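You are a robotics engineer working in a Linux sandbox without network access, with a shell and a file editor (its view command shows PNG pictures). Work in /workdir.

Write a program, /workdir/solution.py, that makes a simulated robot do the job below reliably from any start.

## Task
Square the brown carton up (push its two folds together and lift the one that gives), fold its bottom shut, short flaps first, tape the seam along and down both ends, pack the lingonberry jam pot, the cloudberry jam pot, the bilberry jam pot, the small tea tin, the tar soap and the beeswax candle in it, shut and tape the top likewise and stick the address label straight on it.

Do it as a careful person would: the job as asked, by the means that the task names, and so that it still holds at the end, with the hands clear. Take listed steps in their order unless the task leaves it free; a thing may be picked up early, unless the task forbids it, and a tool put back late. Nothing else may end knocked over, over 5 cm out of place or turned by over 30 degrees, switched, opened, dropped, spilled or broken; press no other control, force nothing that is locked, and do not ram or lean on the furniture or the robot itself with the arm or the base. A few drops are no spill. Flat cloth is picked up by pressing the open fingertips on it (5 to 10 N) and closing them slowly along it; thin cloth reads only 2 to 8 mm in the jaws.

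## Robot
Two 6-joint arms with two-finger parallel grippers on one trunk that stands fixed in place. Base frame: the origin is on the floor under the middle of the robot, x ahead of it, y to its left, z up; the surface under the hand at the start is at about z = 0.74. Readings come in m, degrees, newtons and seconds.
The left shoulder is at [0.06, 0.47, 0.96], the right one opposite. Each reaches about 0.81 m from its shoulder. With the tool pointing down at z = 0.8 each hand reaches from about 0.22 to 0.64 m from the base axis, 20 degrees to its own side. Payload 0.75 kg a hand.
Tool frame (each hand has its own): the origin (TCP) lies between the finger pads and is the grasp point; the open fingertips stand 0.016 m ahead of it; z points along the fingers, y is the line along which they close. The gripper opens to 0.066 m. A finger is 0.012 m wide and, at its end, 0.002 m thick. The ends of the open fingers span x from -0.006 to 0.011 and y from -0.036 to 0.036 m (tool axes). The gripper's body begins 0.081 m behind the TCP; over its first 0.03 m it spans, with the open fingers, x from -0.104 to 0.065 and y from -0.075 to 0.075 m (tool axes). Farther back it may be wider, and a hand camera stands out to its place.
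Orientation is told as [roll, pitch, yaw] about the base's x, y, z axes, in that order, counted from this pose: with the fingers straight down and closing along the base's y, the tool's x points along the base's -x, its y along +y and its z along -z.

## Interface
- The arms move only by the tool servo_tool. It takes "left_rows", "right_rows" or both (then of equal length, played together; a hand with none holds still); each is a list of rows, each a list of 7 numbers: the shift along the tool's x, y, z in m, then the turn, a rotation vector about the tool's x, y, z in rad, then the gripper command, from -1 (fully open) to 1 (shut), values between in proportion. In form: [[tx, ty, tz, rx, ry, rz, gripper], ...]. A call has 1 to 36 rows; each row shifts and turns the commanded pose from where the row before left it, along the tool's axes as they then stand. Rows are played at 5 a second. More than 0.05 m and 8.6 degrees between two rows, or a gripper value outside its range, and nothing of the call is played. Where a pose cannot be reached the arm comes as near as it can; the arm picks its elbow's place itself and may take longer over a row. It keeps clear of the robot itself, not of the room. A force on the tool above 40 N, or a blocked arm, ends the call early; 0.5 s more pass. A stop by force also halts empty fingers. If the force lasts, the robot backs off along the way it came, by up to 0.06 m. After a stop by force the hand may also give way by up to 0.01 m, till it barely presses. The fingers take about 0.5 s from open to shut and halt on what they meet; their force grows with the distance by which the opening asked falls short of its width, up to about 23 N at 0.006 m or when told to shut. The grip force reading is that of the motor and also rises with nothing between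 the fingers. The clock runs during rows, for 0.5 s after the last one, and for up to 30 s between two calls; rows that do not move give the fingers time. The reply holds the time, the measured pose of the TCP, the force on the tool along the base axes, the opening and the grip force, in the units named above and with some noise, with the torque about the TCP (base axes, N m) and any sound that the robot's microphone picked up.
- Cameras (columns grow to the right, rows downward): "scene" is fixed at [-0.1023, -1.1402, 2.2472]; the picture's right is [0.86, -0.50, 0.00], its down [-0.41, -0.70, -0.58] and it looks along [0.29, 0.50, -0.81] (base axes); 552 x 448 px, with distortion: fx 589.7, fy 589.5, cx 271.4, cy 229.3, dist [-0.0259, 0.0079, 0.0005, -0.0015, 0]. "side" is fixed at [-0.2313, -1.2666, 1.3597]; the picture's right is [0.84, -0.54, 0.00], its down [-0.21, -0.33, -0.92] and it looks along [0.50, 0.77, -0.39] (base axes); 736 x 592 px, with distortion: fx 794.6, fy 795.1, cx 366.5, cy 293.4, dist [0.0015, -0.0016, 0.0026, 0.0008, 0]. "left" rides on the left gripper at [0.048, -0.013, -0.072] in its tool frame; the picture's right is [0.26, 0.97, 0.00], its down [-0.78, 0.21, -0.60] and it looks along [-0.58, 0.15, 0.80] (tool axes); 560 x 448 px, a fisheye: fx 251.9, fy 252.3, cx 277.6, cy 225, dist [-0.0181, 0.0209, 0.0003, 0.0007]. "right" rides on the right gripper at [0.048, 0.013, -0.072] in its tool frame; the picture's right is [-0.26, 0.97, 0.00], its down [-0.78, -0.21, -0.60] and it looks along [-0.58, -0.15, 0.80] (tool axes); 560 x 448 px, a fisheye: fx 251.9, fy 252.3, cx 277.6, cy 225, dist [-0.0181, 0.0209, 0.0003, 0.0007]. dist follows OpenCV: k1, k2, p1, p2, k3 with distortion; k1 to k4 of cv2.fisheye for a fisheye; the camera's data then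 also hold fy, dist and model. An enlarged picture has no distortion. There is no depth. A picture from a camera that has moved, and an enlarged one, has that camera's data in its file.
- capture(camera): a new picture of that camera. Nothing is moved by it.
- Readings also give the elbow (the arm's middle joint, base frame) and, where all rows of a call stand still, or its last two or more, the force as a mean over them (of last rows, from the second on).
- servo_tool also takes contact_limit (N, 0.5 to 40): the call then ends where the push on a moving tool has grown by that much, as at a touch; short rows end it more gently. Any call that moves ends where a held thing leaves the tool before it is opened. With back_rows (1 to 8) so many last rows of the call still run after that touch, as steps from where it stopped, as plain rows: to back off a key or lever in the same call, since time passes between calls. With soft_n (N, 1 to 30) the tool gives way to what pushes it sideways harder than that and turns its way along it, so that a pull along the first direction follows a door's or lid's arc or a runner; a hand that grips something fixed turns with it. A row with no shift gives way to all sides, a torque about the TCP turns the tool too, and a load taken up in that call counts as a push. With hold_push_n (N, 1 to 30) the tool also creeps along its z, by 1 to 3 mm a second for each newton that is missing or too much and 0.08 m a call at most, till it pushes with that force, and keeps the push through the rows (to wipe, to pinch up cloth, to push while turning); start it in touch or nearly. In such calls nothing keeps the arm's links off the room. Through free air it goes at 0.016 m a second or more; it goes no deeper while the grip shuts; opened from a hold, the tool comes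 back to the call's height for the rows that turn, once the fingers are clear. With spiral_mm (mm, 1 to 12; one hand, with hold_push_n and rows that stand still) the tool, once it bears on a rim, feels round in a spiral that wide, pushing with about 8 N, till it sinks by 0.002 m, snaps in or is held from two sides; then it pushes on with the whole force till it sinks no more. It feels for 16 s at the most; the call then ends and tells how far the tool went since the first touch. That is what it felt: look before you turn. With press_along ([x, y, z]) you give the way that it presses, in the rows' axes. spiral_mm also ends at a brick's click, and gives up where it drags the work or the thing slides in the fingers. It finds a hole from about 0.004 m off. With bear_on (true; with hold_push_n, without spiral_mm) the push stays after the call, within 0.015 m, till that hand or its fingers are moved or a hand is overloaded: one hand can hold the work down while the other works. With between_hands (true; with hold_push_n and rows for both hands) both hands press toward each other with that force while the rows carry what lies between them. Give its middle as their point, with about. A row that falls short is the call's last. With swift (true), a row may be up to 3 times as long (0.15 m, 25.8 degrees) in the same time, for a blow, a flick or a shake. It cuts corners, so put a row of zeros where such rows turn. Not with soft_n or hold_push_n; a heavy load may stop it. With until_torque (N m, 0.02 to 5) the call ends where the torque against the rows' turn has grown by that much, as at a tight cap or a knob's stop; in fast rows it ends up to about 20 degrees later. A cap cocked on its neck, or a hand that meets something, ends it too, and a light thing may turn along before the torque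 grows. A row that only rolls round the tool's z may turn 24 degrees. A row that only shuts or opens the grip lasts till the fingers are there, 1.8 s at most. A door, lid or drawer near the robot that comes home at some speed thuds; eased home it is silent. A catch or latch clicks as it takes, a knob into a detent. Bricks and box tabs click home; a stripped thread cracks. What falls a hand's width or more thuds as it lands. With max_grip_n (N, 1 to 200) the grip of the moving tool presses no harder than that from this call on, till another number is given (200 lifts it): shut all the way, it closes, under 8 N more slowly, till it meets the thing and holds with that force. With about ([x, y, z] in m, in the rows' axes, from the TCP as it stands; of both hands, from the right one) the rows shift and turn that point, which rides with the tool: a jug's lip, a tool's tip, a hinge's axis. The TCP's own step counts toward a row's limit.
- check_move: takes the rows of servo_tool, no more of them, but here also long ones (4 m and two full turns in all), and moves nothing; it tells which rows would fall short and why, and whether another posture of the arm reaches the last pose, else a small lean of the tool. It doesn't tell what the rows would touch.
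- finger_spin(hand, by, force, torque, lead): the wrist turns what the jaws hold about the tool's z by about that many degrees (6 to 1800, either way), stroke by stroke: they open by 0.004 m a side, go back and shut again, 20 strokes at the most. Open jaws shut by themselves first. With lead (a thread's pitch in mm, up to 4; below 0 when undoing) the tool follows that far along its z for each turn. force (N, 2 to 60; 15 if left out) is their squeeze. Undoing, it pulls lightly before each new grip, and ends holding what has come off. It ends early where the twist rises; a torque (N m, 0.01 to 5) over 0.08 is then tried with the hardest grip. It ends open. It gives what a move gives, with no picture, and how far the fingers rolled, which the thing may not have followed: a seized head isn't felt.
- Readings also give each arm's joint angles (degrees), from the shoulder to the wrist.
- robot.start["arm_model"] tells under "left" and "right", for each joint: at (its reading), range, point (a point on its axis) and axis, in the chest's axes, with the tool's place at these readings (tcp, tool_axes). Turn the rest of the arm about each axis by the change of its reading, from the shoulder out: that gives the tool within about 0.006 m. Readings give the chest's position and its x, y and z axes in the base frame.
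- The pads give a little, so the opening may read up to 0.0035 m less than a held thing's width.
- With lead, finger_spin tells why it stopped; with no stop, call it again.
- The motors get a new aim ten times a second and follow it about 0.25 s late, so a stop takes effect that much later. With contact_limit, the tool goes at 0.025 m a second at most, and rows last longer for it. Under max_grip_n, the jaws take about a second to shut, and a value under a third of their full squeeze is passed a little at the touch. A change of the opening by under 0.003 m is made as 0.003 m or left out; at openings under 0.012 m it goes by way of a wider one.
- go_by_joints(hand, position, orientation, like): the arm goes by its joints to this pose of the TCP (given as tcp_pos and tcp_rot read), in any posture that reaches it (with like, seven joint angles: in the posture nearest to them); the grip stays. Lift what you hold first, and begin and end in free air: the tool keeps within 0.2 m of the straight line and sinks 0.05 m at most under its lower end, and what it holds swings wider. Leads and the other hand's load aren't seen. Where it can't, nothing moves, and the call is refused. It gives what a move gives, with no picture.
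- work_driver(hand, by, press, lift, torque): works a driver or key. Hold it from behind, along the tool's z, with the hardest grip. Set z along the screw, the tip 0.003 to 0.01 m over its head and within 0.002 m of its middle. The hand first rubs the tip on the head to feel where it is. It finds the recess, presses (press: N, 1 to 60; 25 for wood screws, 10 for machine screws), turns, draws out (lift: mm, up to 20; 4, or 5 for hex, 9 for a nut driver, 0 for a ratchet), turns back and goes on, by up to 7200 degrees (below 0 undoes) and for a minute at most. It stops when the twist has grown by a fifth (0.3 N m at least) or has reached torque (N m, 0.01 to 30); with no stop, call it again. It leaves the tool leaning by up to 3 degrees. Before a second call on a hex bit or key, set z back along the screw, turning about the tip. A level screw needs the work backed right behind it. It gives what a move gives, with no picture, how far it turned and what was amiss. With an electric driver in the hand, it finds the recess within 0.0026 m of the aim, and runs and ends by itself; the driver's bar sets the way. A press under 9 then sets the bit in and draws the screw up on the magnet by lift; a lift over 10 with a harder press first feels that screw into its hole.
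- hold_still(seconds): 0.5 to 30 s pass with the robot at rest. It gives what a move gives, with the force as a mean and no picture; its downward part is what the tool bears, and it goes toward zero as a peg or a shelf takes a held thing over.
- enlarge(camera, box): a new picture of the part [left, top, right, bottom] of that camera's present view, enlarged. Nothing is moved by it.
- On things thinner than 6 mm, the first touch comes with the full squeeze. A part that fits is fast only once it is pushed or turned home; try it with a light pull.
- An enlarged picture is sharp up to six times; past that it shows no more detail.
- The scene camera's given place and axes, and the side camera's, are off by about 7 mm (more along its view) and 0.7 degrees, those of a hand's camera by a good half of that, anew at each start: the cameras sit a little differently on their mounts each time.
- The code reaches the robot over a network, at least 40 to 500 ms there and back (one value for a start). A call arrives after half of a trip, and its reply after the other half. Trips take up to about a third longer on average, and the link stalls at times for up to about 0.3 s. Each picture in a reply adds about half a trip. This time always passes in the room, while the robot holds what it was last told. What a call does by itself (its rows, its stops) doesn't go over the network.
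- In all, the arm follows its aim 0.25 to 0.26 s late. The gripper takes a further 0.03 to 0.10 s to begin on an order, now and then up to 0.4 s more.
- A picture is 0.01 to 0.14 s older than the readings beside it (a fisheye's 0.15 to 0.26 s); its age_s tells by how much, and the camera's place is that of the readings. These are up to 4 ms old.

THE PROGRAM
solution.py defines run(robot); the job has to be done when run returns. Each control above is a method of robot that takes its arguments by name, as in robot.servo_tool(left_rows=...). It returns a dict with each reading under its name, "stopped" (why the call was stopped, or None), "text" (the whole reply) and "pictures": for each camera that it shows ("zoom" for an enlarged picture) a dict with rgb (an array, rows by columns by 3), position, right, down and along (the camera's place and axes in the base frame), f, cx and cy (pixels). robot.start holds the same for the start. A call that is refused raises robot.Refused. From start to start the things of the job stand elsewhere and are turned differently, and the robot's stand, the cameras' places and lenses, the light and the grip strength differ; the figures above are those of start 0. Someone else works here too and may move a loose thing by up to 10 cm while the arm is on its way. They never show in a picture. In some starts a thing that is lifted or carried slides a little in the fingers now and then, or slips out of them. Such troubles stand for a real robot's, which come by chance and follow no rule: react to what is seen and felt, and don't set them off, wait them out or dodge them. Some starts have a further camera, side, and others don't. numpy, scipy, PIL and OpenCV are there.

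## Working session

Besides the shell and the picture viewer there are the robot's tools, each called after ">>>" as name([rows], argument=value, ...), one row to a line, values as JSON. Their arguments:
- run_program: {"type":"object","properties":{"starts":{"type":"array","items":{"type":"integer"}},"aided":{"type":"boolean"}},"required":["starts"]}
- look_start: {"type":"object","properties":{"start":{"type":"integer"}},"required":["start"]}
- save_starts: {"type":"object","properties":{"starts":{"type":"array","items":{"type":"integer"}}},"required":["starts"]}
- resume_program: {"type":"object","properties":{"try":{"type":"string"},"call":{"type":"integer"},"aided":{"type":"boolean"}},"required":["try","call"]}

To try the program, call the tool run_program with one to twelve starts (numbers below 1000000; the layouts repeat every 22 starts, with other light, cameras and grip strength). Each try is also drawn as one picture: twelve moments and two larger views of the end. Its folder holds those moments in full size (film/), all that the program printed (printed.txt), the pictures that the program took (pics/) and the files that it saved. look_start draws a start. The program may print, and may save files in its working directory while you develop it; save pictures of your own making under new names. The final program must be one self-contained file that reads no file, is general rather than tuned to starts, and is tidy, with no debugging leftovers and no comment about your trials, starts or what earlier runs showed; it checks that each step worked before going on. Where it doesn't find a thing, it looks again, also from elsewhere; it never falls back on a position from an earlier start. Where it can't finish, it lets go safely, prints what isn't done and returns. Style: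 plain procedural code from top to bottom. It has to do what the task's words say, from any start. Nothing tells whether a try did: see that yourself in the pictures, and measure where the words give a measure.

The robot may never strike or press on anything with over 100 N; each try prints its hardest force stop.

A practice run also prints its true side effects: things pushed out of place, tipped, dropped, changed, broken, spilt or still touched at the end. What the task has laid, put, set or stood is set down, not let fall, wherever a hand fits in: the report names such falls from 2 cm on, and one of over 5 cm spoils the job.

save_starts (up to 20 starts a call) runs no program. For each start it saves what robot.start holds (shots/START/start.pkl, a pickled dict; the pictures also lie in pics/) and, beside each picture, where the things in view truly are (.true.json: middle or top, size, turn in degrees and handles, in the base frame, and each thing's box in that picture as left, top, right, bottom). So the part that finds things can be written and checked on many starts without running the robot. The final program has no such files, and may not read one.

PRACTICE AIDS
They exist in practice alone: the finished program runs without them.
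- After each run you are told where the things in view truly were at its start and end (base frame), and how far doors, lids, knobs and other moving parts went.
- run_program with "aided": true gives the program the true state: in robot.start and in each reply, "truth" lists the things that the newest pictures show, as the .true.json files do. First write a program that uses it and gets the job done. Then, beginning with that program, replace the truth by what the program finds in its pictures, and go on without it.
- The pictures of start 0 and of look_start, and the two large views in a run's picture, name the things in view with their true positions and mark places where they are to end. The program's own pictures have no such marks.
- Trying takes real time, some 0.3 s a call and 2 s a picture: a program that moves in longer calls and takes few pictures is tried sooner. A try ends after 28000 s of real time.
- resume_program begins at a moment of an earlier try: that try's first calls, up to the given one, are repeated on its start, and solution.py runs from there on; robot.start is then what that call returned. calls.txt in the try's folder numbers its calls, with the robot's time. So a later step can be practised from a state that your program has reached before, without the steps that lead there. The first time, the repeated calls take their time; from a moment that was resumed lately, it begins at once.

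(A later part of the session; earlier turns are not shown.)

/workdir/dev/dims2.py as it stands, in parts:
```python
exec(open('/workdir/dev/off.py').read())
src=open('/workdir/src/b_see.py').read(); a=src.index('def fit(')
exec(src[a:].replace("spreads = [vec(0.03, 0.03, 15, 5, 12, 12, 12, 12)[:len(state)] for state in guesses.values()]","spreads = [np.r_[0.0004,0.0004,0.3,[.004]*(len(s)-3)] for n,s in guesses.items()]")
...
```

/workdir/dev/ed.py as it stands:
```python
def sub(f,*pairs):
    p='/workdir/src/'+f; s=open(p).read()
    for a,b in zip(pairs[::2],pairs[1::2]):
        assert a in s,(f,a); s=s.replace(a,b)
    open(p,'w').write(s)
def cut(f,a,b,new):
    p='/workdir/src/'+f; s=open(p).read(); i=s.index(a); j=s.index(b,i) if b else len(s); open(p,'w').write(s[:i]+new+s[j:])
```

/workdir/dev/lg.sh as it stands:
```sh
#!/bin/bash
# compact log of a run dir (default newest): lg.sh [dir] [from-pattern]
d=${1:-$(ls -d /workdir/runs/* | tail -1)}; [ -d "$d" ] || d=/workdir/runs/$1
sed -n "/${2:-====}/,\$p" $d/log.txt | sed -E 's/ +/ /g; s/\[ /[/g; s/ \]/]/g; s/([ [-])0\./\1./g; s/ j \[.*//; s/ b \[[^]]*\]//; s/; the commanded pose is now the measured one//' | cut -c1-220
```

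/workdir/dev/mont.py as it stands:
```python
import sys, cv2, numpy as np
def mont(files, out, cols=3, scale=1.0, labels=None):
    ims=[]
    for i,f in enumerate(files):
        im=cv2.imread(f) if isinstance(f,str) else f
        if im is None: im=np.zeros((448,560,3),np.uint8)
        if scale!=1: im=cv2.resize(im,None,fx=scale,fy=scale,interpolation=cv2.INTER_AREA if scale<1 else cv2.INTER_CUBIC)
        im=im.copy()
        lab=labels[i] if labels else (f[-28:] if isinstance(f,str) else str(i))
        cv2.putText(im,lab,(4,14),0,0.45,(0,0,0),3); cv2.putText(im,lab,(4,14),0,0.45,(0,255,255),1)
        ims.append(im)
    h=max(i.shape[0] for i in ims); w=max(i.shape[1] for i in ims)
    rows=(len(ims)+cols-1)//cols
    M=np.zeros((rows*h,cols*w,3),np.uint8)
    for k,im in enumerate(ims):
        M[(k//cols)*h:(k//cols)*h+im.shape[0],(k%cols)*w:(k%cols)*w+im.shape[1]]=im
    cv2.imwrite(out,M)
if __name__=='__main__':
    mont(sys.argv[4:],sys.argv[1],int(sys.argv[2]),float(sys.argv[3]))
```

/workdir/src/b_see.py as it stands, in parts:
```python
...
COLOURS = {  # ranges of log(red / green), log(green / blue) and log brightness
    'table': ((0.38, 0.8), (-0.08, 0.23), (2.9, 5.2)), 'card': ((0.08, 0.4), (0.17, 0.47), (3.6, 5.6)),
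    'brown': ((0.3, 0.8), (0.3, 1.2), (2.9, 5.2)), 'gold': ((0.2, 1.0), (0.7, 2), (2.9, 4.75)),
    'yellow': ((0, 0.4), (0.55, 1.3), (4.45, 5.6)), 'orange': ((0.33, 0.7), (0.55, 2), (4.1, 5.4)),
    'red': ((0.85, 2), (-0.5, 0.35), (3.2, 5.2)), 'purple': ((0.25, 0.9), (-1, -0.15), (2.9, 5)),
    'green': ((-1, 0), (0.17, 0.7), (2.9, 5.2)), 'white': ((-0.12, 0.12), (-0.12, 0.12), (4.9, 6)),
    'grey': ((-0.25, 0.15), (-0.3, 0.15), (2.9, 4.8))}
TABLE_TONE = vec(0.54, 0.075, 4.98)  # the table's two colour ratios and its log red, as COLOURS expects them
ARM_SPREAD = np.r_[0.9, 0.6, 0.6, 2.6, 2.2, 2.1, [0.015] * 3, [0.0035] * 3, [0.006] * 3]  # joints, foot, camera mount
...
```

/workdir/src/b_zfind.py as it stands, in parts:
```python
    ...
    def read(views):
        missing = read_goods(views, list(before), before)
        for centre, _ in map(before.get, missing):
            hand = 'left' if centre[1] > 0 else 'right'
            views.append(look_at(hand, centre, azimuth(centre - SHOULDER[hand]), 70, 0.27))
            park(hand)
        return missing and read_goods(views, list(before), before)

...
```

```bash
cd /workdir; sed -i "s/'gold': ((0.2, 1.0), (0.7, 2), (2.9, 4.75)),//; s/^    'grey': ((-0.25, 0.15), (-0.3, 0.15), (2.9, 4.8))}/}/" src/b_see.py; python3 - <<'E'
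exec(open('/workdir/dev/ed.py').read())
cut('b_see.py',"    'table': ((0.38","TABLE_TONE","""    'table': ((0.38, 0.8), (-0.08, 0.23), (2.9, 5.2)), 'card': ((0.08, 0.4), (0.17, 0.47), (3.6, 5.6)),
    'brown': ((0.3, 0.8), (0.3, 1.2), (2.9, 5.2)), 'white': ((-0.12, 0.12), (-0.12, 0.12), (4.9, 6)),
    'yellow': ((0, 0.4), (0.55, 1.3), (4.45, 5.6)), 'orange': ((0.33, 0.7), (0.55, 2), (4.1, 5.4)),
    'red': ((0.85, 2), (-0.5, 0.35), (3.2, 5.2)), 'purple': ((0.25, 0.9), (-1, -0.15), (2.9, 5)),
    'green': ((-1, 0), (0.17, 0.7), (2.9, 5.2))}
""")
E
dev/lg.sh 093_start24 '==== *square' | grep -v "feel:\|detour" | cut -c1-150 | head -50; echo; dev/lg.sh 093_start40 '==== *square' | grep -v "feel:\|detour" | sed -n '/pop_open/,$p' | cut -c1-150 | tail -62
```

```text
==== square_up 109 t202 06:22:36
 flat None 0
[110] t204 T look_at:877 r p [.397 -.332 1.021] e [2 1 -9] [0 1 0] F [10 4 2] gap 66
 flat [.342 -.327 -4.487] .98
 ERR find_carton +1,+1,+0.5 wall 2/None at [.342 -.327] -4 cpu 0
[112] t210 T place_carton:1382 r p [.286 -.473 .853] e [-1 1 -3] [0 1 0] F [8 1 -2] gap 66
[113] t212 touch_down:1314 r p [.287 -.473 .783] e [0 1 0] [0 0 0] F [3 -2 5] gap 66
[118] t219 place_carton:1389 r p [.287 -.474 .761] e [-1 -1 0] [0 0 0] F [1 0 4] gap 66
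[119] t222 place_carton:1391 r p [.271 -.318 .76] e [0 -8 -1] [0 0 -2] F [-4 -9 11] gap 66
[120] t224 place_carton:1391 r p [.271 -.31 .761] e [-1 -1 -1] [0 0 0] F [-5 -8 9] gap 66
[121] t226 place_carton:1393 r p [.267 -.311 .869] e [-4 -1 -7] [-1 1 2] F [1 -1 -7] gap 66
 flat None 0
[122] t228 T look_at:877 r p [.424 -.249 1.023] e [-3 -1 -7] [0 1 0] F [-9 -5 -4] gap 66
 flat [.36 -.193 -21.641] .96
 ERR find_carton +0,+1,+0.4 wall 2/None at [.36 -.193] -22 cpu 0
[124] t240 T place_carton:1382 r p [.259 -.312 .851] e [-1 -1 -5] [-1 1 0] F [7 5 -3] gap 66
[125] t242 touch_down:1314 r p [.26 -.31 .781] e [0 0 -1] [0 0 0] F [2 2 4] gap 66
[130] t249 place_carton:1389 r p [.258 -.311 .762] e [-1 0 1] [0 0 0] F [0 0 4] gap 66
[131] t251 place_carton:1391 r p [.279 -.277 .76] e [-4 -5 -2] [0 1 0] F [-7 -7 4] gap 66
[132] t252 place_carton:1391 r p [.281 -.274 .761] e [-2 -2 -1] [0 0 0] F [-5 -5 2] gap 66
[133] t255 place_carton:1393 r p [.285 -.273 .869] e [1 -1 -6] [-1 1 0] F [-1 -1 -6] gap 66
 flat None 0
[134] t257 T look_at:877 r p [.411 -.212 1.023] e [-3 -1 -7] [-1 1 0] F [-10 -6 -5] gap 66
 flat [.375 -.168 -26.141] .97
 ERR find_carton +2,+2,-.1 wall 2/None at [.375 -.168] -26 cpu 0
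[136] t265 T place_carton:1382 r p [.254 -.285 .852] e [0 -2 -4] [-1 1 0] F [6 6 -3] gap 66
[137] t267 touch_down:1314 r p [.254 -.283 .783] e [-1 0 0] [0 0 0] F [2 2 4] gap 66
[142] t274 place_carton:1389 r p [.254 -.285 .76] e [0 -2 -2] [0 0 0] F [-1 -1 4] gap 66
[143] t276 place_carton:1391 r p [.267 -.273 .76] e [-2 -4 -2] [0 0 0] F [-5 -5 4] gap 66
[144] t278 place_carton:1391 r p [.268 -.271 .76] e [-1 -1 -2] [0 0 0] F [-4 -5 2] gap 66
[145] t280 place_carton:1393 r p [.268 -.268 .871] e [0 1 -5] [-1 1 0] F [0 0 -7] gap 66
 flat None 0
[146] t282 T look_at:877 r p [.42 -.201 1.022] e [-3 -1 -8] [-1 1 0] F [-10 -7 -5] gap 66
 flat [.374 -.167 -26.586] .96
 ERR find_carton +1,+1,+0.4 wall 2/None at [.374 -.167] -27 cpu 0
GAVE UP the carton could not be brought within reach
[148] t291 T park:1092 r p [.362 -.47 1.055] e [2 0 -5] [0 1 0] F [8 0 4] gap 66
==== end 148 t291 06:24:05

[161] t310 T pop_open:1405 l p [.418 -.018 .843] e [-5 5 -11] [1 1 0] F [-8 8 2] gap 0
[162] t311 touch_down:1314 l p [.421 -.02 .773] e [-2 3 -7] [1 0 0] F [0 0 4] gap 0
[168] t319 pop_open:1406 l p [.422 -.023 .753] e [-1 0 4] [0 0 0] F [-5 7 12] gap 0
[169] t320 travel:306 r p [.416 -.223 1.018] e [0 1 -12] [-1 1 0] F [8 6 1] gap 17
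[170] t323 T pop_open:1407 r p [.425 -.434 .848] e [-3 1 -7] [0 1 0] F [7 0 -1] gap 17
[171] t325 touch_down:1314 r p [.426 -.434 .782] e [-2 0 -1] [0 1 0] F [2 -1 3] gap 17
[176] t332 pop_open:1419 r p [.426 -.435 .762] e [-2 0 -2] [0 0 0] F [-2 -1 4] gap 17
[177] t335 pop_open:1420 r p [.428 -.395 .761] e [1 -22 -4] [-1 0 -2] F [-2 -10 4] gap 17
[178] t338 pop_open:1427 r p [.43 -.388 .815] e [-1 -27 -13] [-1 1 -2] F [-1 -12 -6] gap 17
[179] t340 pop_open:1427 r p [.433 -.379 .821] e [2 -30 -12] [-1 1 -2] F [0 -12 -3] gap 17
[180] t343 pop_open:1430 r p [.438 -.36 .848] e [6 -33 -8] [-2 0 -3] F [-1 -14 2] gap 17
[181] t346 pop_open:1433 r p [.435 -.414 .805] e [1 -1 0] [0 0 0] F [2 -1 4] gap 17
[182] t349 pop_open:1434 l p [.419 .017 .823] e [-4 0 -17] [1 1 0] F [9 -8 -6] gap 0
[183] t350 lift_off:1296 r p [.431 -.415 .893] e [-3 -1 -12] [0 1 0] F [1 1 -6] gap 17
[184] t352 travel:306 r p [.432 -.415 .895] e [-3 -2 -10] [0 1 0] F [0 0 -5] gap 66
[185] t354 T look_at:877 r p [.262 -.299 1.043] e [0 -1 -4] [-1 1 0] F [4 3 4] gap 66
 tube [.435 -.122 -89.588 12.485] .95
 ERR find_tube -3,+7,-.6 wall 12/None at [.435 -.122] -90 cpu 3
[187] t359 travel:306 l p [.419 .018 .824] e [-3 1 -15] [1 1 0] F [7 -6 -5] gap 66
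[188] t361 T fold_over:1451 l p [.431 .007 .826] e [-3 1 -5] [1 0 0] F [0 0 4] gap 66
[189] t363 touch_down:1314 l p [.429 .008 .771] e [-5 2 -7] [1 1 0] F [-3 3 4] gap 66
[193] t368 fold_over:1454 l p [.434 .007 .758] e [-1 1 -3] [0 1 0] F [-3 1 3] gap 66
[194] t369 fold_over:1456 l p [.436 -.018 .759] e [2 4 -2] [0 0 0] F [-7 8 4] gap 66
[195] t370 fold_over:1458 l p [.438 -.02 .759] e [4 3 4] [0 0 0] F [-6 8 10] gap 66
[196] t373 T fold_over:1461 r p [.432 -.438 .842] e [-5 0 -5] [0 1 0] F [-7 1 1] gap 66
[197] t375 fold_over:1462 r p [.436 -.428 .774] e [-1 0 -3] [0 0 0] F [1 -1 3] gap 66
[203] t383 fold_over:1470 r p [.432 -.399 .775] e [-5 -6 -9] [0 1 -1] F [0 -2 -7] gap 66
[204] t384 fold_over:1470 r p [.436 -.39 .801] e [-1 -6 -3] [0 0 0] F [2 -5 -6] gap 66
[205] t386 fold_over:1470 r p [.439 -.377 .824] e [2 -7 -1] [0 0 0] F [0 -7 -4] gap 66
[206] t388 fold_over:1470 r p [.441 -.359 .846] e [4 -8 2] [-1 0 0] F [-1 -9 2] gap 66
[207] t389 fold_over:1470 r p [.441 -.324 .874] e [5 4 9] [0 -1 1] F [-6 -11 8] gap 66
[208] t391 fold_over:1470 r p [.438 -.292 .887] e [2 8 4] [0 -1 0] F [-4 -8 6] gap 65
[209] t393 fold_over:1470 r p [.434 -.262 .894] e [-2 7 -2] [0 0 0] F [-8 -8 2] gap 66
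[210] !! ['stopped in row 4 (right hand): the force on the tool passed its limit at 40 N (the readings are from after the stop); the commanded pose is
[210] t395 fold_over:1472 r p [.435 -.248 .889] e [0 0 0] [0 0 0] F [7 8 4] gap 66
[211] t398 fold_over:1473 l p [.443 .142 .935] e [10 4 1] [-1 1 1] F [10 -6 -4] gap 66
[213] t407 fold_over:1475 r p [.437 -.145 .848] e [2 -2 4] [0 0 0] F [-6 -8 2] gap 66
[214] t410 fold_over:1478 r p [.436 -.259 .891] e [0 0 -6] [0 0 0] F [10 10 -2] gap 66
[215] t412 fold_over:1479 r p [.437 -.338 .971] e [1 1 -6] [1 0 0] F [10 6 -2] gap 66
[216] t414 T look_at:877 r p [.272 -.301 1.043] e [1 -2 -4] [-1 1 0] F [4 4 4] gap 66
 tube [.321 -.08 -66.526 77.876] .28
[218] t420 T look_at:877 r p [.245 -.118 1.04] e [-1 -2 -6] [-1 1 0] F [0 -8 -3] gap 66
 tube [.356 -.016 -92.423 88.105] .45
 ERR find_tube -12,-211,+1.4 wall 90/None at [.435 -.133] -90 cpu 8
GAVE UP lost sight of the carton
[220] t427 let_go:2176 l p [.441 .142 .938] e [8 5 3] [-1 1 1] F [3 -2 -1] gap 66
[221] t429 lift_off:1296 l p [.443 .141 1.051] e [9 4 -4] [0 1 0] F [2 -1 -5] gap 66
[222] t432 T park:1092 l p [.362 .32 1.052] e [2 0 -8] [0 1 0] F [8 -4 2] gap 66
[223] t434 T park:1092 r p [.361 -.47 1.054] e [1 0 -6] [0 1 0] F [8 1 3] gap 66
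==== end 223 t434 06:25:08
```

```bash
cd /workdir; grep -E "^\[(20[5-9]|21[0-5])\]" runs/093_start40/log.txt | cut -c1-200; grep -h -B3 -A1 "fold_over:1472" runs/093_start{29,37,26,28,30,32}/log.txt | grep -E "1472" | cut -c1-200; ls runs/093_start40/film; python3 dev/mont.py v/m.png 3 0.8 runs/093_start40/p216* runs/093_start40/p217*png runs/093_start40/p219*png runs/093_start24/p123*png runs/093_start24/p147*png 2>&1 | tail -1
```

```text
[205] t386 fold_over:1470 r p [ 0.439 -0.377  0.824] e [ 2 -7 -1] [0 0 0] b [ 6 12 11] F [ 0 -7 -4] gap 66 j [ 16  20 110  -4  48 -76]
[206] t388 fold_over:1470 r p [ 0.441 -0.359  0.846] e [ 4 -8  2] [-1  0  0] b [ 4 17 12] F [-1 -9  2] gap 66 j [ 21  19 107 -10  54 -68]
[207] t389 fold_over:1470 r p [ 0.441 -0.324  0.874] e [5 4 9] [ 0 -1  1] b [ 1 22 11] F [ -6 -11   8] gap 66 j [ 28  20 101 -14  62 -60]
[208] t391 fold_over:1470 r p [ 0.438 -0.292  0.887] e [2 8 4] [ 0 -1  0] b [-2 20  5] F [-4 -8  6] gap 65 j [ 34  23  94 -19  71 -52]
[209] t393 fold_over:1470 r p [ 0.434 -0.262  0.894] e [-2  7 -2] [0 0 0] b [-4 14  2] F [-8 -8  2] gap 66 j [ 41  30  83 -25  84 -46]
[210] !! ['stopped in row 4 (right hand): the force on the tool passed its limit at 40 N (the readings are from after the stop); the commanded pose is now the me']
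[210] t395 fold_over:1472 r p [ 0.435 -0.248  0.889] e [0 0 0] [0 0 0] b [0 0 0] F [7 8 4] gap 66 j [ 44  37  76 -30  93 -43]
[211] t398 fold_over:1473 l p [0.443 0.142 0.935] e [10  4  1] [-1  1  1] b [ 4 -2  6] F [10 -6 -4] gap 66 j [-27  21  98 -53  53  96]
[213] t407 fold_over:1475 r p [ 0.437 -0.145  0.848] e [ 2 -2  4] [0 0 0] b [0 0 0] F [-6 -8  2] gap 66 j [ 51  54  50 -24  98 -41]
[214] t410 fold_over:1478 r p [ 0.436 -0.259  0.891] e [ 0  0 -6] [0 0 0] b [0 0 0] F [10 10 -2] gap 66 j [ 42  33  80 -27  88 -45]
[215] t412 fold_over:1479 r p [ 0.437 -0.338  0.971] e [ 1  1 -6] [1 0 0] b [0 0 0] F [10  6 -2] gap 66 j [ 34  19  87 -30  90 -55]
[163] t278 fold_over:1472 r p [ 0.351 -0.249  0.89 ] e [ 0 -7  6] [-1  0  0] b [0 3 1] F [-10 -13  18] gap 66 j [ 52  27  93 -29  91 -34]
[240] t429 fold_over:1472 r p [ 0.406 -0.256  0.888] e [-1 -3  4] [0 1 0] b [0 3 1] F [-12 -11  12] gap 66 j [ 45  34  82 -29  93 -41]
[211] t427 fold_over:1472 r p [ 0.335 -0.362  0.881] e [-3 -2 -4] [0 1 0] b [0 0 1] F [-4 -4  1] gap 66 j [ 39  16 115 -27  79 -38]
[242] t493 fold_over:1472 r p [ 0.337 -0.224  0.909] e [0 0 0] [0 0 0] b [0 0 0] F [4 7 3] gap 66 j [ 52  27  89 -21  95 -34]
[147] t265 fold_over:1472 r p [ 0.431 -0.245  0.892] e [ 2 -7  7] [-1  0  0] b [0 4 1] F [-13 -14  19] gap 66 j [ 44  37  76 -28  94 -41]
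[191] t350 fold_over:1472 r p [ 0.394 -0.255  0.891] e [ 1 -5  7] [-1  0  0] b [0 4 1] F [-12 -12  17] gap 66 j [ 48  30  87 -32  91 -43]
[205] t410 fold_over:1472 r p [ 0.415 -0.256  0.891] e [ 1 -4  7] [-1  0  0] b [-1  4  1] F [-12 -12  16] gap 66 j [ 46  33  84 -31  90 -43]
00_0s.png
01_17s.png
02_72s.png
03_91s.png
04_115s.png
05_144s.png
06_172s.png
07_217s.png
08_257s.png
09_303s.png
10_379s.png
11_434s.png
[ WARN:0@0.009] global loadsave.cpp:275 findDecoder imread_('runs/093_start40/p216*'): can't open/read file: check file path/integrity
```

View /workdir/runs/093_start40/film.png

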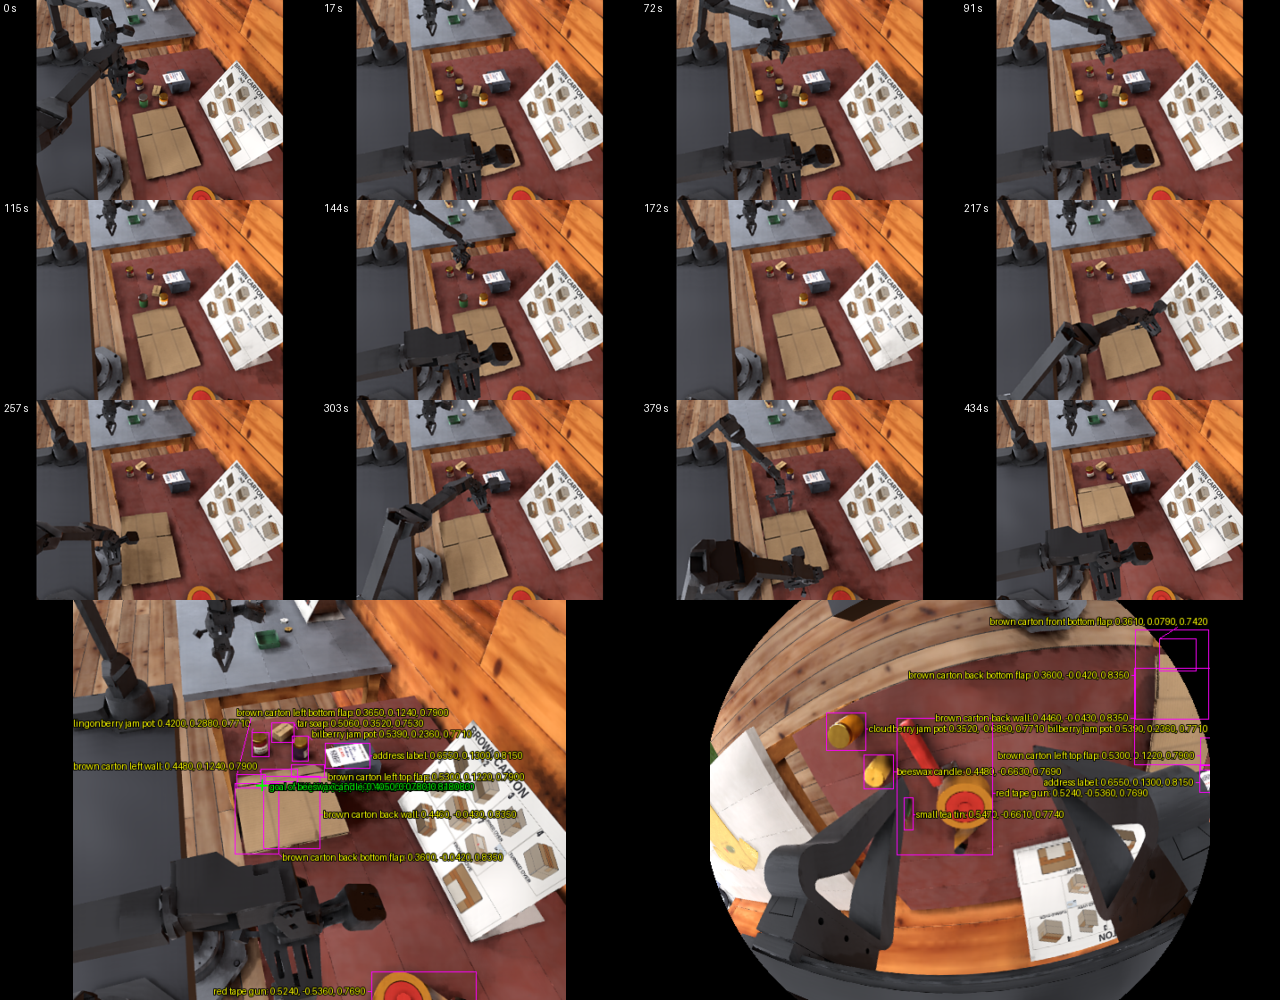

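```bash
cd /workdir && ls && wc -l src/*.py && ls runs 2>/dev/null | tail -5; cat dev/lg.sh; cat dev/er.sh; cat dev/ALL
```

```text
dev
pics
runs
shots
solution.py
src
src_085
src_086
src_091
src_092
start0
v
   324 src/a_motion.py
   313 src/b_see.py
   325 src/b_zfind.py
   319 src/c_goods.py
   454 src/d_carton.py
   237 src/e_tape.py
    70 src/f_flip.py
   122 src/g_label.py
    40 src/z_run.py
  2204 total
093_start32
093_start34
093_start35
093_start37
093_start40
#!/bin/bash
# compact log of a run dir (default newest): lg.sh [dir] [from-pattern]
d=${1:-$(ls -d /workdir/runs/* | tail -1)}; [ -d "$d" ] || d=/workdir/runs/$1
sed -n "/${2:-====}/,\$p" $d/log.txt | sed -E 's/ +/ /g; s/\[ /[/g; s/ \]/]/g; s/([ [-])0\./\1./g; s/ j \[.*//; s/ b \[[^]]*\]//; s/; the commanded pose is now the measured one//' | cut -c1-220
#!/bin/bash
# er.sh rundir [from] [to]: finder errors and events
sed -n "/${2:-====}/,/${3:-==== end}/p" /workdir/runs/$1/log.txt | grep -E '====|ERR|^   (box|tube|supports|toppled|stuck|label left)|!!|LOW E|GAVE|Error|^wall|^cut|label plan|LABEL' | grep -v -E "heard: (rip|snap)'" | sed -E "s/^   (box|tube) \[.*\] ([0-9.]+)$/s\2/; s/ +/ /g; s/\[ /[/g; s/ \]/]/g; s/([ [s-])0\./\1./g; s/ERR find_//; s/ERR //; s/ cpu [01]$//; s/ [0-9:]{8}$//; s/; the commanded.*//; s/ tilt 90//" | cut -c1-260 | tr '\n' '|' | sed 's/|====/\n==/g'; echo
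survey;clear_work_area;square_up;stand_up;shut_flaps;tape_seam;turn_over;pack;shut_top;tape_seam;stick_label
```

```bash
cd /workdir && cat src/a_motion.py
```

```text
"""Squares up a flat carton, seals its bottom, packs it, seals its top and labels it."""
import math

import cv2
import numpy as np
from scipy.linalg import block_diag
from scipy.optimize import linear_sum_assignment
from scipy.spatial.transform import Rotation

X, Y, Z = np.eye(3)
HANDS = ('left', 'right')
OPEN, SHUT = -1.0, 1.0
TABLE = 0.74
STRAIGHT_DOWN = np.diag([-1.0, 1.0, -1.0])
SHOULDER = {'left': np.array([0.06, 0.47, 0.96]), 'right': np.array([0.06, -0.47, 0.96])}
UPPER_ARM, FOREARM, WRIST_TO_TCP = 0.3058, 0.3, 0.1997
JOINT_LOW = np.array([-175, -100, -5, -172, -100, -172])
JOINT_HIGH = np.array([175, 68, 160, 172, 122, 172])
JOINT_SIGN = {'left': np.array([-1, 1, 1, -1, 1, -1]), 'right': np.ones(6)}

S = {}  # the robot, its newest readings, what the hands were told and where things were seen


class GiveUp(Exception):
    """A step could not be done."""


# ---------------------------------------------------------------- geometry

def vec(*values):
    return np.array(values, float)


def unit(v):
    return v / np.linalg.norm(v)


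def heading(az):
    return vec(math.cos(math.radians(az)), math.sin(math.radians(az)), 0)


def axes_of(az):
    return heading(az), heading(az + 90)


def sloping(direction, degrees):
    return math.cos(math.radians(degrees)) * direction + math.sin(math.radians(degrees)) * Z


def azimuth(v):
    return float(np.degrees(np.arctan2(v[1], v[0])))


def wrap(angle, period=360):
    return (angle + period / 2) % period - period / 2


def spin(rotvec):
    return cv2.Rodrigues(np.asarray(rotvec, float))[0]


def rotvec_of(R):
    return cv2.Rodrigues(R)[0].ravel()


def turn(axis, degrees):
    return spin(axis * math.radians(degrees))


def pointing(az, pitch=90, roll=0):
    """Tool axes for fingers that point to az, pitch below level. Roll 0 has the hand's camera below them."""
    return turn(Z, az) @ turn(Y, pitch - 90) @ STRAIGHT_DOWN @ turn(Z, -roll)


def grip_for(gap):
    return float(np.clip(1 - gap / 0.033, OPEN, SHUT))


def raised(pose, by):
    return (pose[0] + by * Z, *pose[1:])


def between(a, b, steps):
    """The poses from a (left out) to b."""
    rv = rotvec_of(a[1].T @ b[1])
    return [(a[0] + (b[0] - a[0]) * k / steps, a[1] @ spin(rv * k / steps)) for k in range(1, steps + 1)]


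def steps_for(a, b, length, degrees):
    angle = np.degrees(np.linalg.norm(rotvec_of(a[1].T @ b[1])))
    return max(1, int(np.ceil(max(np.linalg.norm(b[0] - a[0]) / length, angle / degrees) - 1e-6)))


# ---------------------------------------------------------------- the arms

def postures(hand, p, R):
    """The wrist's distance from the shoulder and the two sets of joint angles that reach a pose."""
    x, y, z = (p - WRIST_TO_TCP * R[:, 2] - SHOULDER[hand]).tolist()
    reach = math.sqrt(x * x + y * y + z * z)
    m = min(max(reach, 0.05), UPPER_ARM + FOREARM - 1e-4)
    waist, rise = math.atan2(y, x), math.atan2(z, math.hypot(x, y))
    lift = rise + math.acos((UPPER_ARM ** 2 + m * m - FOREARM ** 2) / (2 * UPPER_ARM * m))
    slope = math.acos((FOREARM ** 2 + m * m - UPPER_ARM ** 2) / (2 * FOREARM * m)) - rise
    cw, sw, cs, ss = math.cos(waist), math.sin(waist), math.cos(slope), math.sin(slope)
    M = (np.array([[cw * cs, sw * cs, -ss], [-sw, cw, 0], [cw * ss, sw * ss, cs]]) @ R).tolist()
    bend, twist = math.atan2(math.hypot(M[1][2], M[2][2]), M[0][2]), math.atan2(M[1][2], -M[2][2])
    ct, st = math.cos(twist), math.sin(twist)
    roll = math.atan2(math.sin(bend) * M[0][1] + math.cos(bend) * (ct * M[2][1] - st * M[1][1]), ct * M[1][1] + st * M[2][1])
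    waist, lift, slope, twist, bend, roll = map(math.degrees, (waist, lift, slope, twist, bend, roll))
    arm = [waist, 78.8 - lift, slope + 11.2 + lift]
    return reach, np.array([arm + [twist, bend, roll], arm + [wrap(twist + 180), -bend, wrap(roll + 180)]])


def pose_of(hand, q):
    """The tool's pose at these joint angles."""
    lift = 78.8 - q[1]
    slope = q[2] - 11.2 - lift
    wrist = SHOULDER[hand] + UPPER_ARM * sloping(heading(q[0]), lift) + FOREARM * sloping(heading(q[0]), -slope)
    R = turn(Z, q[0]) @ turn(Y, slope) @ turn(X, q[3]) @ turn(Y, q[4]) @ turn(X, q[5]) @ np.c_[-Z, Y, X]
    return wrist + WRIST_TO_TCP * R[:, 2], R


def nearest_posture(hand, p, R, like):
    reach, options = postures(hand, p, R)
    changes = wrap(options - like)
    return reach, like + changes[np.abs(changes).sum(axis=1).argmin()]


def ease(reach, q):
    """How far a posture is from the joints' ends, full stretch and a straight wrist, in about degrees."""
    return min((0.6 - reach) * 500, np.minimum(q - JOINT_LOW, JOINT_HIGH - q).min(), abs(q[4]) - 9)


def in_reach(hand, pose, reach=0.585):
    """A pose, drawn toward the shoulder at its height as far as the arm's length asks."""
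    x, y, z = pose[0] - WRIST_TO_TCP * pose[1][:, 2] - SHOULDER[hand]
    excess = max(0, 1 - math.sqrt(max(reach ** 2 - z * z, 0.01)) / math.hypot(x, y))
    return (pose[0] - excess * vec(x, y, 0), *pose[1:])


def ease_along(hand, q, ways):
    """The least ease on the path through ways, for an arm that starts in posture q."""
    least = 90.0
    for a, b in zip([ways[0]] + list(ways), ways):
        for p, R in between(a, b, steps_for(a, b, 0.04, 10)):
            reach, q = nearest_posture(hand, p, R, q)
            least = min(least, ease(reach, q))
    return least


def best_posture(hand, ways):
    """The ease of a path and the posture to begin it in."""
    now = joints(hand)
    rated = [(ease_along(hand, q, ways), q) for q in postures(hand, *ways[0][:2])[1]]
    return max(rated, key=lambda r: min(r[0], 12) - 0.01 * np.abs(r[1] - now).max())


def call(name, **args):
    reply = getattr(S['robot'], name)(**args)
    if 'left_tcp_pos' in reply:
        S['now'] = reply
    S['heard'] += ' '.join(line for line in reply['text'].split('\n') if line.startswith('heard'))
    return reply


def joints(hand):
    return np.delete(np.array(S['now'][hand + '_joint angles'], float), 2) * JOINT_SIGN[hand]


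def read_tool(hand):
    R = Rotation.from_euler('xyz', S['now'][hand + '_tcp_rot'], degrees=True).as_matrix()
    return np.array(S['now'][hand + '_tcp_pos'], float), R @ STRAIGHT_DOWN


def offset_pose(hand, pose, q, offsets):
    """Where a pose that rides on the hand gets to when the arm's joints and its foot are off by offsets."""
    (p0, R0), (p1, R1) = pose_of(hand, q), pose_of(hand, q + offsets[:6])
    return p1 + R1 @ R0.T @ (pose[0] - p0) + offsets[6:9], R1 @ R0.T @ pose[1]


def tool(hand):
    """The tool's true pose, as far as the pictures have shown how the readings err."""
    return offset_pose(hand, read_tool(hand), joints(hand), S['offsets'][hand])


def as_read(hand, pose, q):
    """What the readings say when the tool truly is at a pose, in posture q."""
    return offset_pose(hand, pose, q, -S['offsets'][hand])


def gap(hand):
    return S['now'][hand + '_finger_gap']


def reset_aim(hand, aim, told):
    S['aim'][hand], S['told'][hand], S['bias'][hand] = aim, told, np.zeros(6)


def move(left=None, right=None, speed=0.15, rate=38, rest=1, **options):
    """Lead the hands through lists of (position, axes[, grip]). Tells whether they were not stopped."""
    ways = {h: w for h, w in zip(HANDS, (left, right)) if w}
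    rows, q = {h: [] for h in ways}, {h: joints(h) for h in ways}
    for i in range(max(map(len, ways.values()))):
        goals = {}
        for h, w in ways.items():
            p, R, *grip = w[min(i, len(w) - 1)]
            for pose in between(S['aim'][h], (p, R), steps_for(S['aim'][h], (p, R), 0.04, 10)):
                q[h] = nearest_posture(h, *pose, q[h])[1]
            S['aim'][h] = (p, R)
            S['grip'][h] = grip[0] if grip else S['grip'][h]
            p, R = as_read(h, (p, R), q[h])
            goals[h] = (p + S['bias'][h][:3], spin(S['bias'][h][3:]) @ R)
        steps = max(steps_for(S['told'][h], goals[h], speed / 5, rate / 5) for h in ways)
        for h in ways:
            for p, R in between(S['told'][h], goals[h], steps):
                p0, R0 = S['told'][h]
                rows[h].append([*map(float, R0.T @ (p - p0)), *map(float, rotvec_of(R0.T @ R)), S['grip'][h]])
                S['told'][h] = (p, R)
    for h in ways:
        rows[h] += [[0.0] * 6 + [S['grip'][h]]] * rest
    for i in range(0, max(map(len, rows.values())), 36):
        reply = call('servo_tool', **{h + '_rows': r[i:i + 36] for h, r in rows.items()}, **options)
        if reply['stopped'] or 'out of reach' in reply['text']:
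            for h in ways:
                reset_aim(h, tool(h), read_tool(h))
            return False
    return True


def go(hand, *ways, **options):
    return move(**{hand: list(ways)}, **options)


def shift(hand, *offsets, **options):
    """Move the aim by offsets, each counted from where it is now."""
    p, R = S['aim'][hand]
    return go(hand, *[(p + d, R) for d in offsets], **options)


def set_grip(hand, grip, rest=4):
    return go(hand, (*S['aim'][hand], grip), rest=rest)


def press_down(hand, push, offset, **options):
    """Move by an offset while the robot keeps a downward push. The aim follows as the tool creeps down."""
    p, R = S['aim'][hand]
    done = go(hand, (p + offset, R), hold_push_n=push, press_along=(R.T @ -Z).tolist(), **options)
    crept = tool(hand)[0][2] - S['aim'][hand][0][2]
    S['aim'][hand], S['told'][hand] = raised(S['aim'][hand], crept), raised(S['told'][hand], crept)
    return done


def let_up(hand, by=0.06):
    """Lift a hand that has pressed down. The robot aimed deeper than it was told, so the lag is taken anew."""
    if shift(hand, by * Z, speed=0.1):
        trim(hand, gain=1)


def trim(hand, free=None, gain=0.85):
    """The joints are soft: from now on, ask for as much more as the tool fell short, except along free."""
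    (p, R), (q, Q) = S['aim'][hand], tool(hand)
    short = p - q
    if free is not None:
        short -= free * (short @ free)
    S['bias'][hand] = S['bias'][hand] + gain * np.r_[short, rotvec_of(R @ Q.T)]


def detour(hand, goal, q):
    """By how much to rise first and to come down last, so that a move by the joints clears what stands on the table."""
    blocks, now, rated = obstacles(), S['aim'][hand], []
    wanted = min(0.05, room_for(now, blocks) - 0.008, room_for(goal, blocks) - 0.008)
    for up, down in ((0, 0), (0.06, 0), (0, 0.06), (0.06, 0.06), (0.12, 0), (0, 0.12), (0.12, 0.06), (0.06, 0.12), (0.12, 0.12), (0.2, 0.12), (0.12, 0.2)):
        ends = []
        for pose, like, by in ((now, joints(hand), up), (goal, q, down)):
            reach, options = postures(hand, *raised(pose, by)[:2])
            nearest = options[np.abs(options - like).sum(axis=1).argmin()]
            ends += [nearest] if by == 0 or ease(reach, nearest) > 0 else []
        if len(ends) == 2:
            room = min(room_for(pose_of(hand, ends[0] + s * (ends[1] - ends[0])), blocks) for s in np.linspace(0.05, 0.95, 15))
            rated.append((room, up, down))
            if room > wanted:
                break
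    return max(rated)[1:]


def swing_to(hand, pose, q):
    """Go by the joints to a pose, in the posture nearest to q. Tells whether there was a way."""
    told = as_read(hand, pose, nearest_posture(hand, *pose, q)[1])
    rpy = Rotation.from_matrix(told[1] @ STRAIGHT_DOWN).as_euler('xyz', degrees=True)
    try:
        call('go_by_joints', hand=hand, position=told[0].tolist(), orientation=rpy.tolist(),
             like=np.insert(q * JOINT_SIGN[hand], 2, 0).tolist())
    except S['robot'].Refused:
        return False
    reset_aim(hand, pose, told)
    return True


def travel(hand, *ways):
    """Go through free air to the first of ways, in the posture that suits all of them."""
    q = best_posture(hand, ways)[1]
    up, down = detour(hand, ways[0][:2], q) if 'goods' in S else (0, 0)
    if up:
        shift(hand, up * Z, rest=0)
    if len(ways[0]) > 2 and ways[0][2] != S['grip'][hand]:
        set_grip(hand, ways[0][2], rest=0)
    goal = raised(ways[0], down)[:2]
    if not swing_to(hand, goal, q):
        start, options = joints(hand), postures(hand, *goal)[1]
        end = options[np.abs(options - q).sum(axis=1).argmin()]
        for part in (start + s * (end - start) for s in (1 / 3, 2 / 3, 1)):
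            part[4] = math.copysign(max(abs(part[4]), 8), part[4])
            if not swing_to(hand, pose_of(hand, part), part):
                raise GiveUp(f'the {hand} arm finds no way')
    if down:
        go(hand, ways[0])


def begin(robot):
    S.update(robot=robot, now=robot.start, heard='', aim={}, told={}, bias={}, grip={h: OPEN for h in HANDS},
             offsets={h: np.zeros(15) for h in HANDS}, doubt=first_doubt(), tone=dict.fromkeys(HANDS, TABLE_TONE),
             flaps=dict(ALL_OPEN))
    for hand in HANDS:
        reset_aim(hand, tool(hand), read_tool(hand))
```

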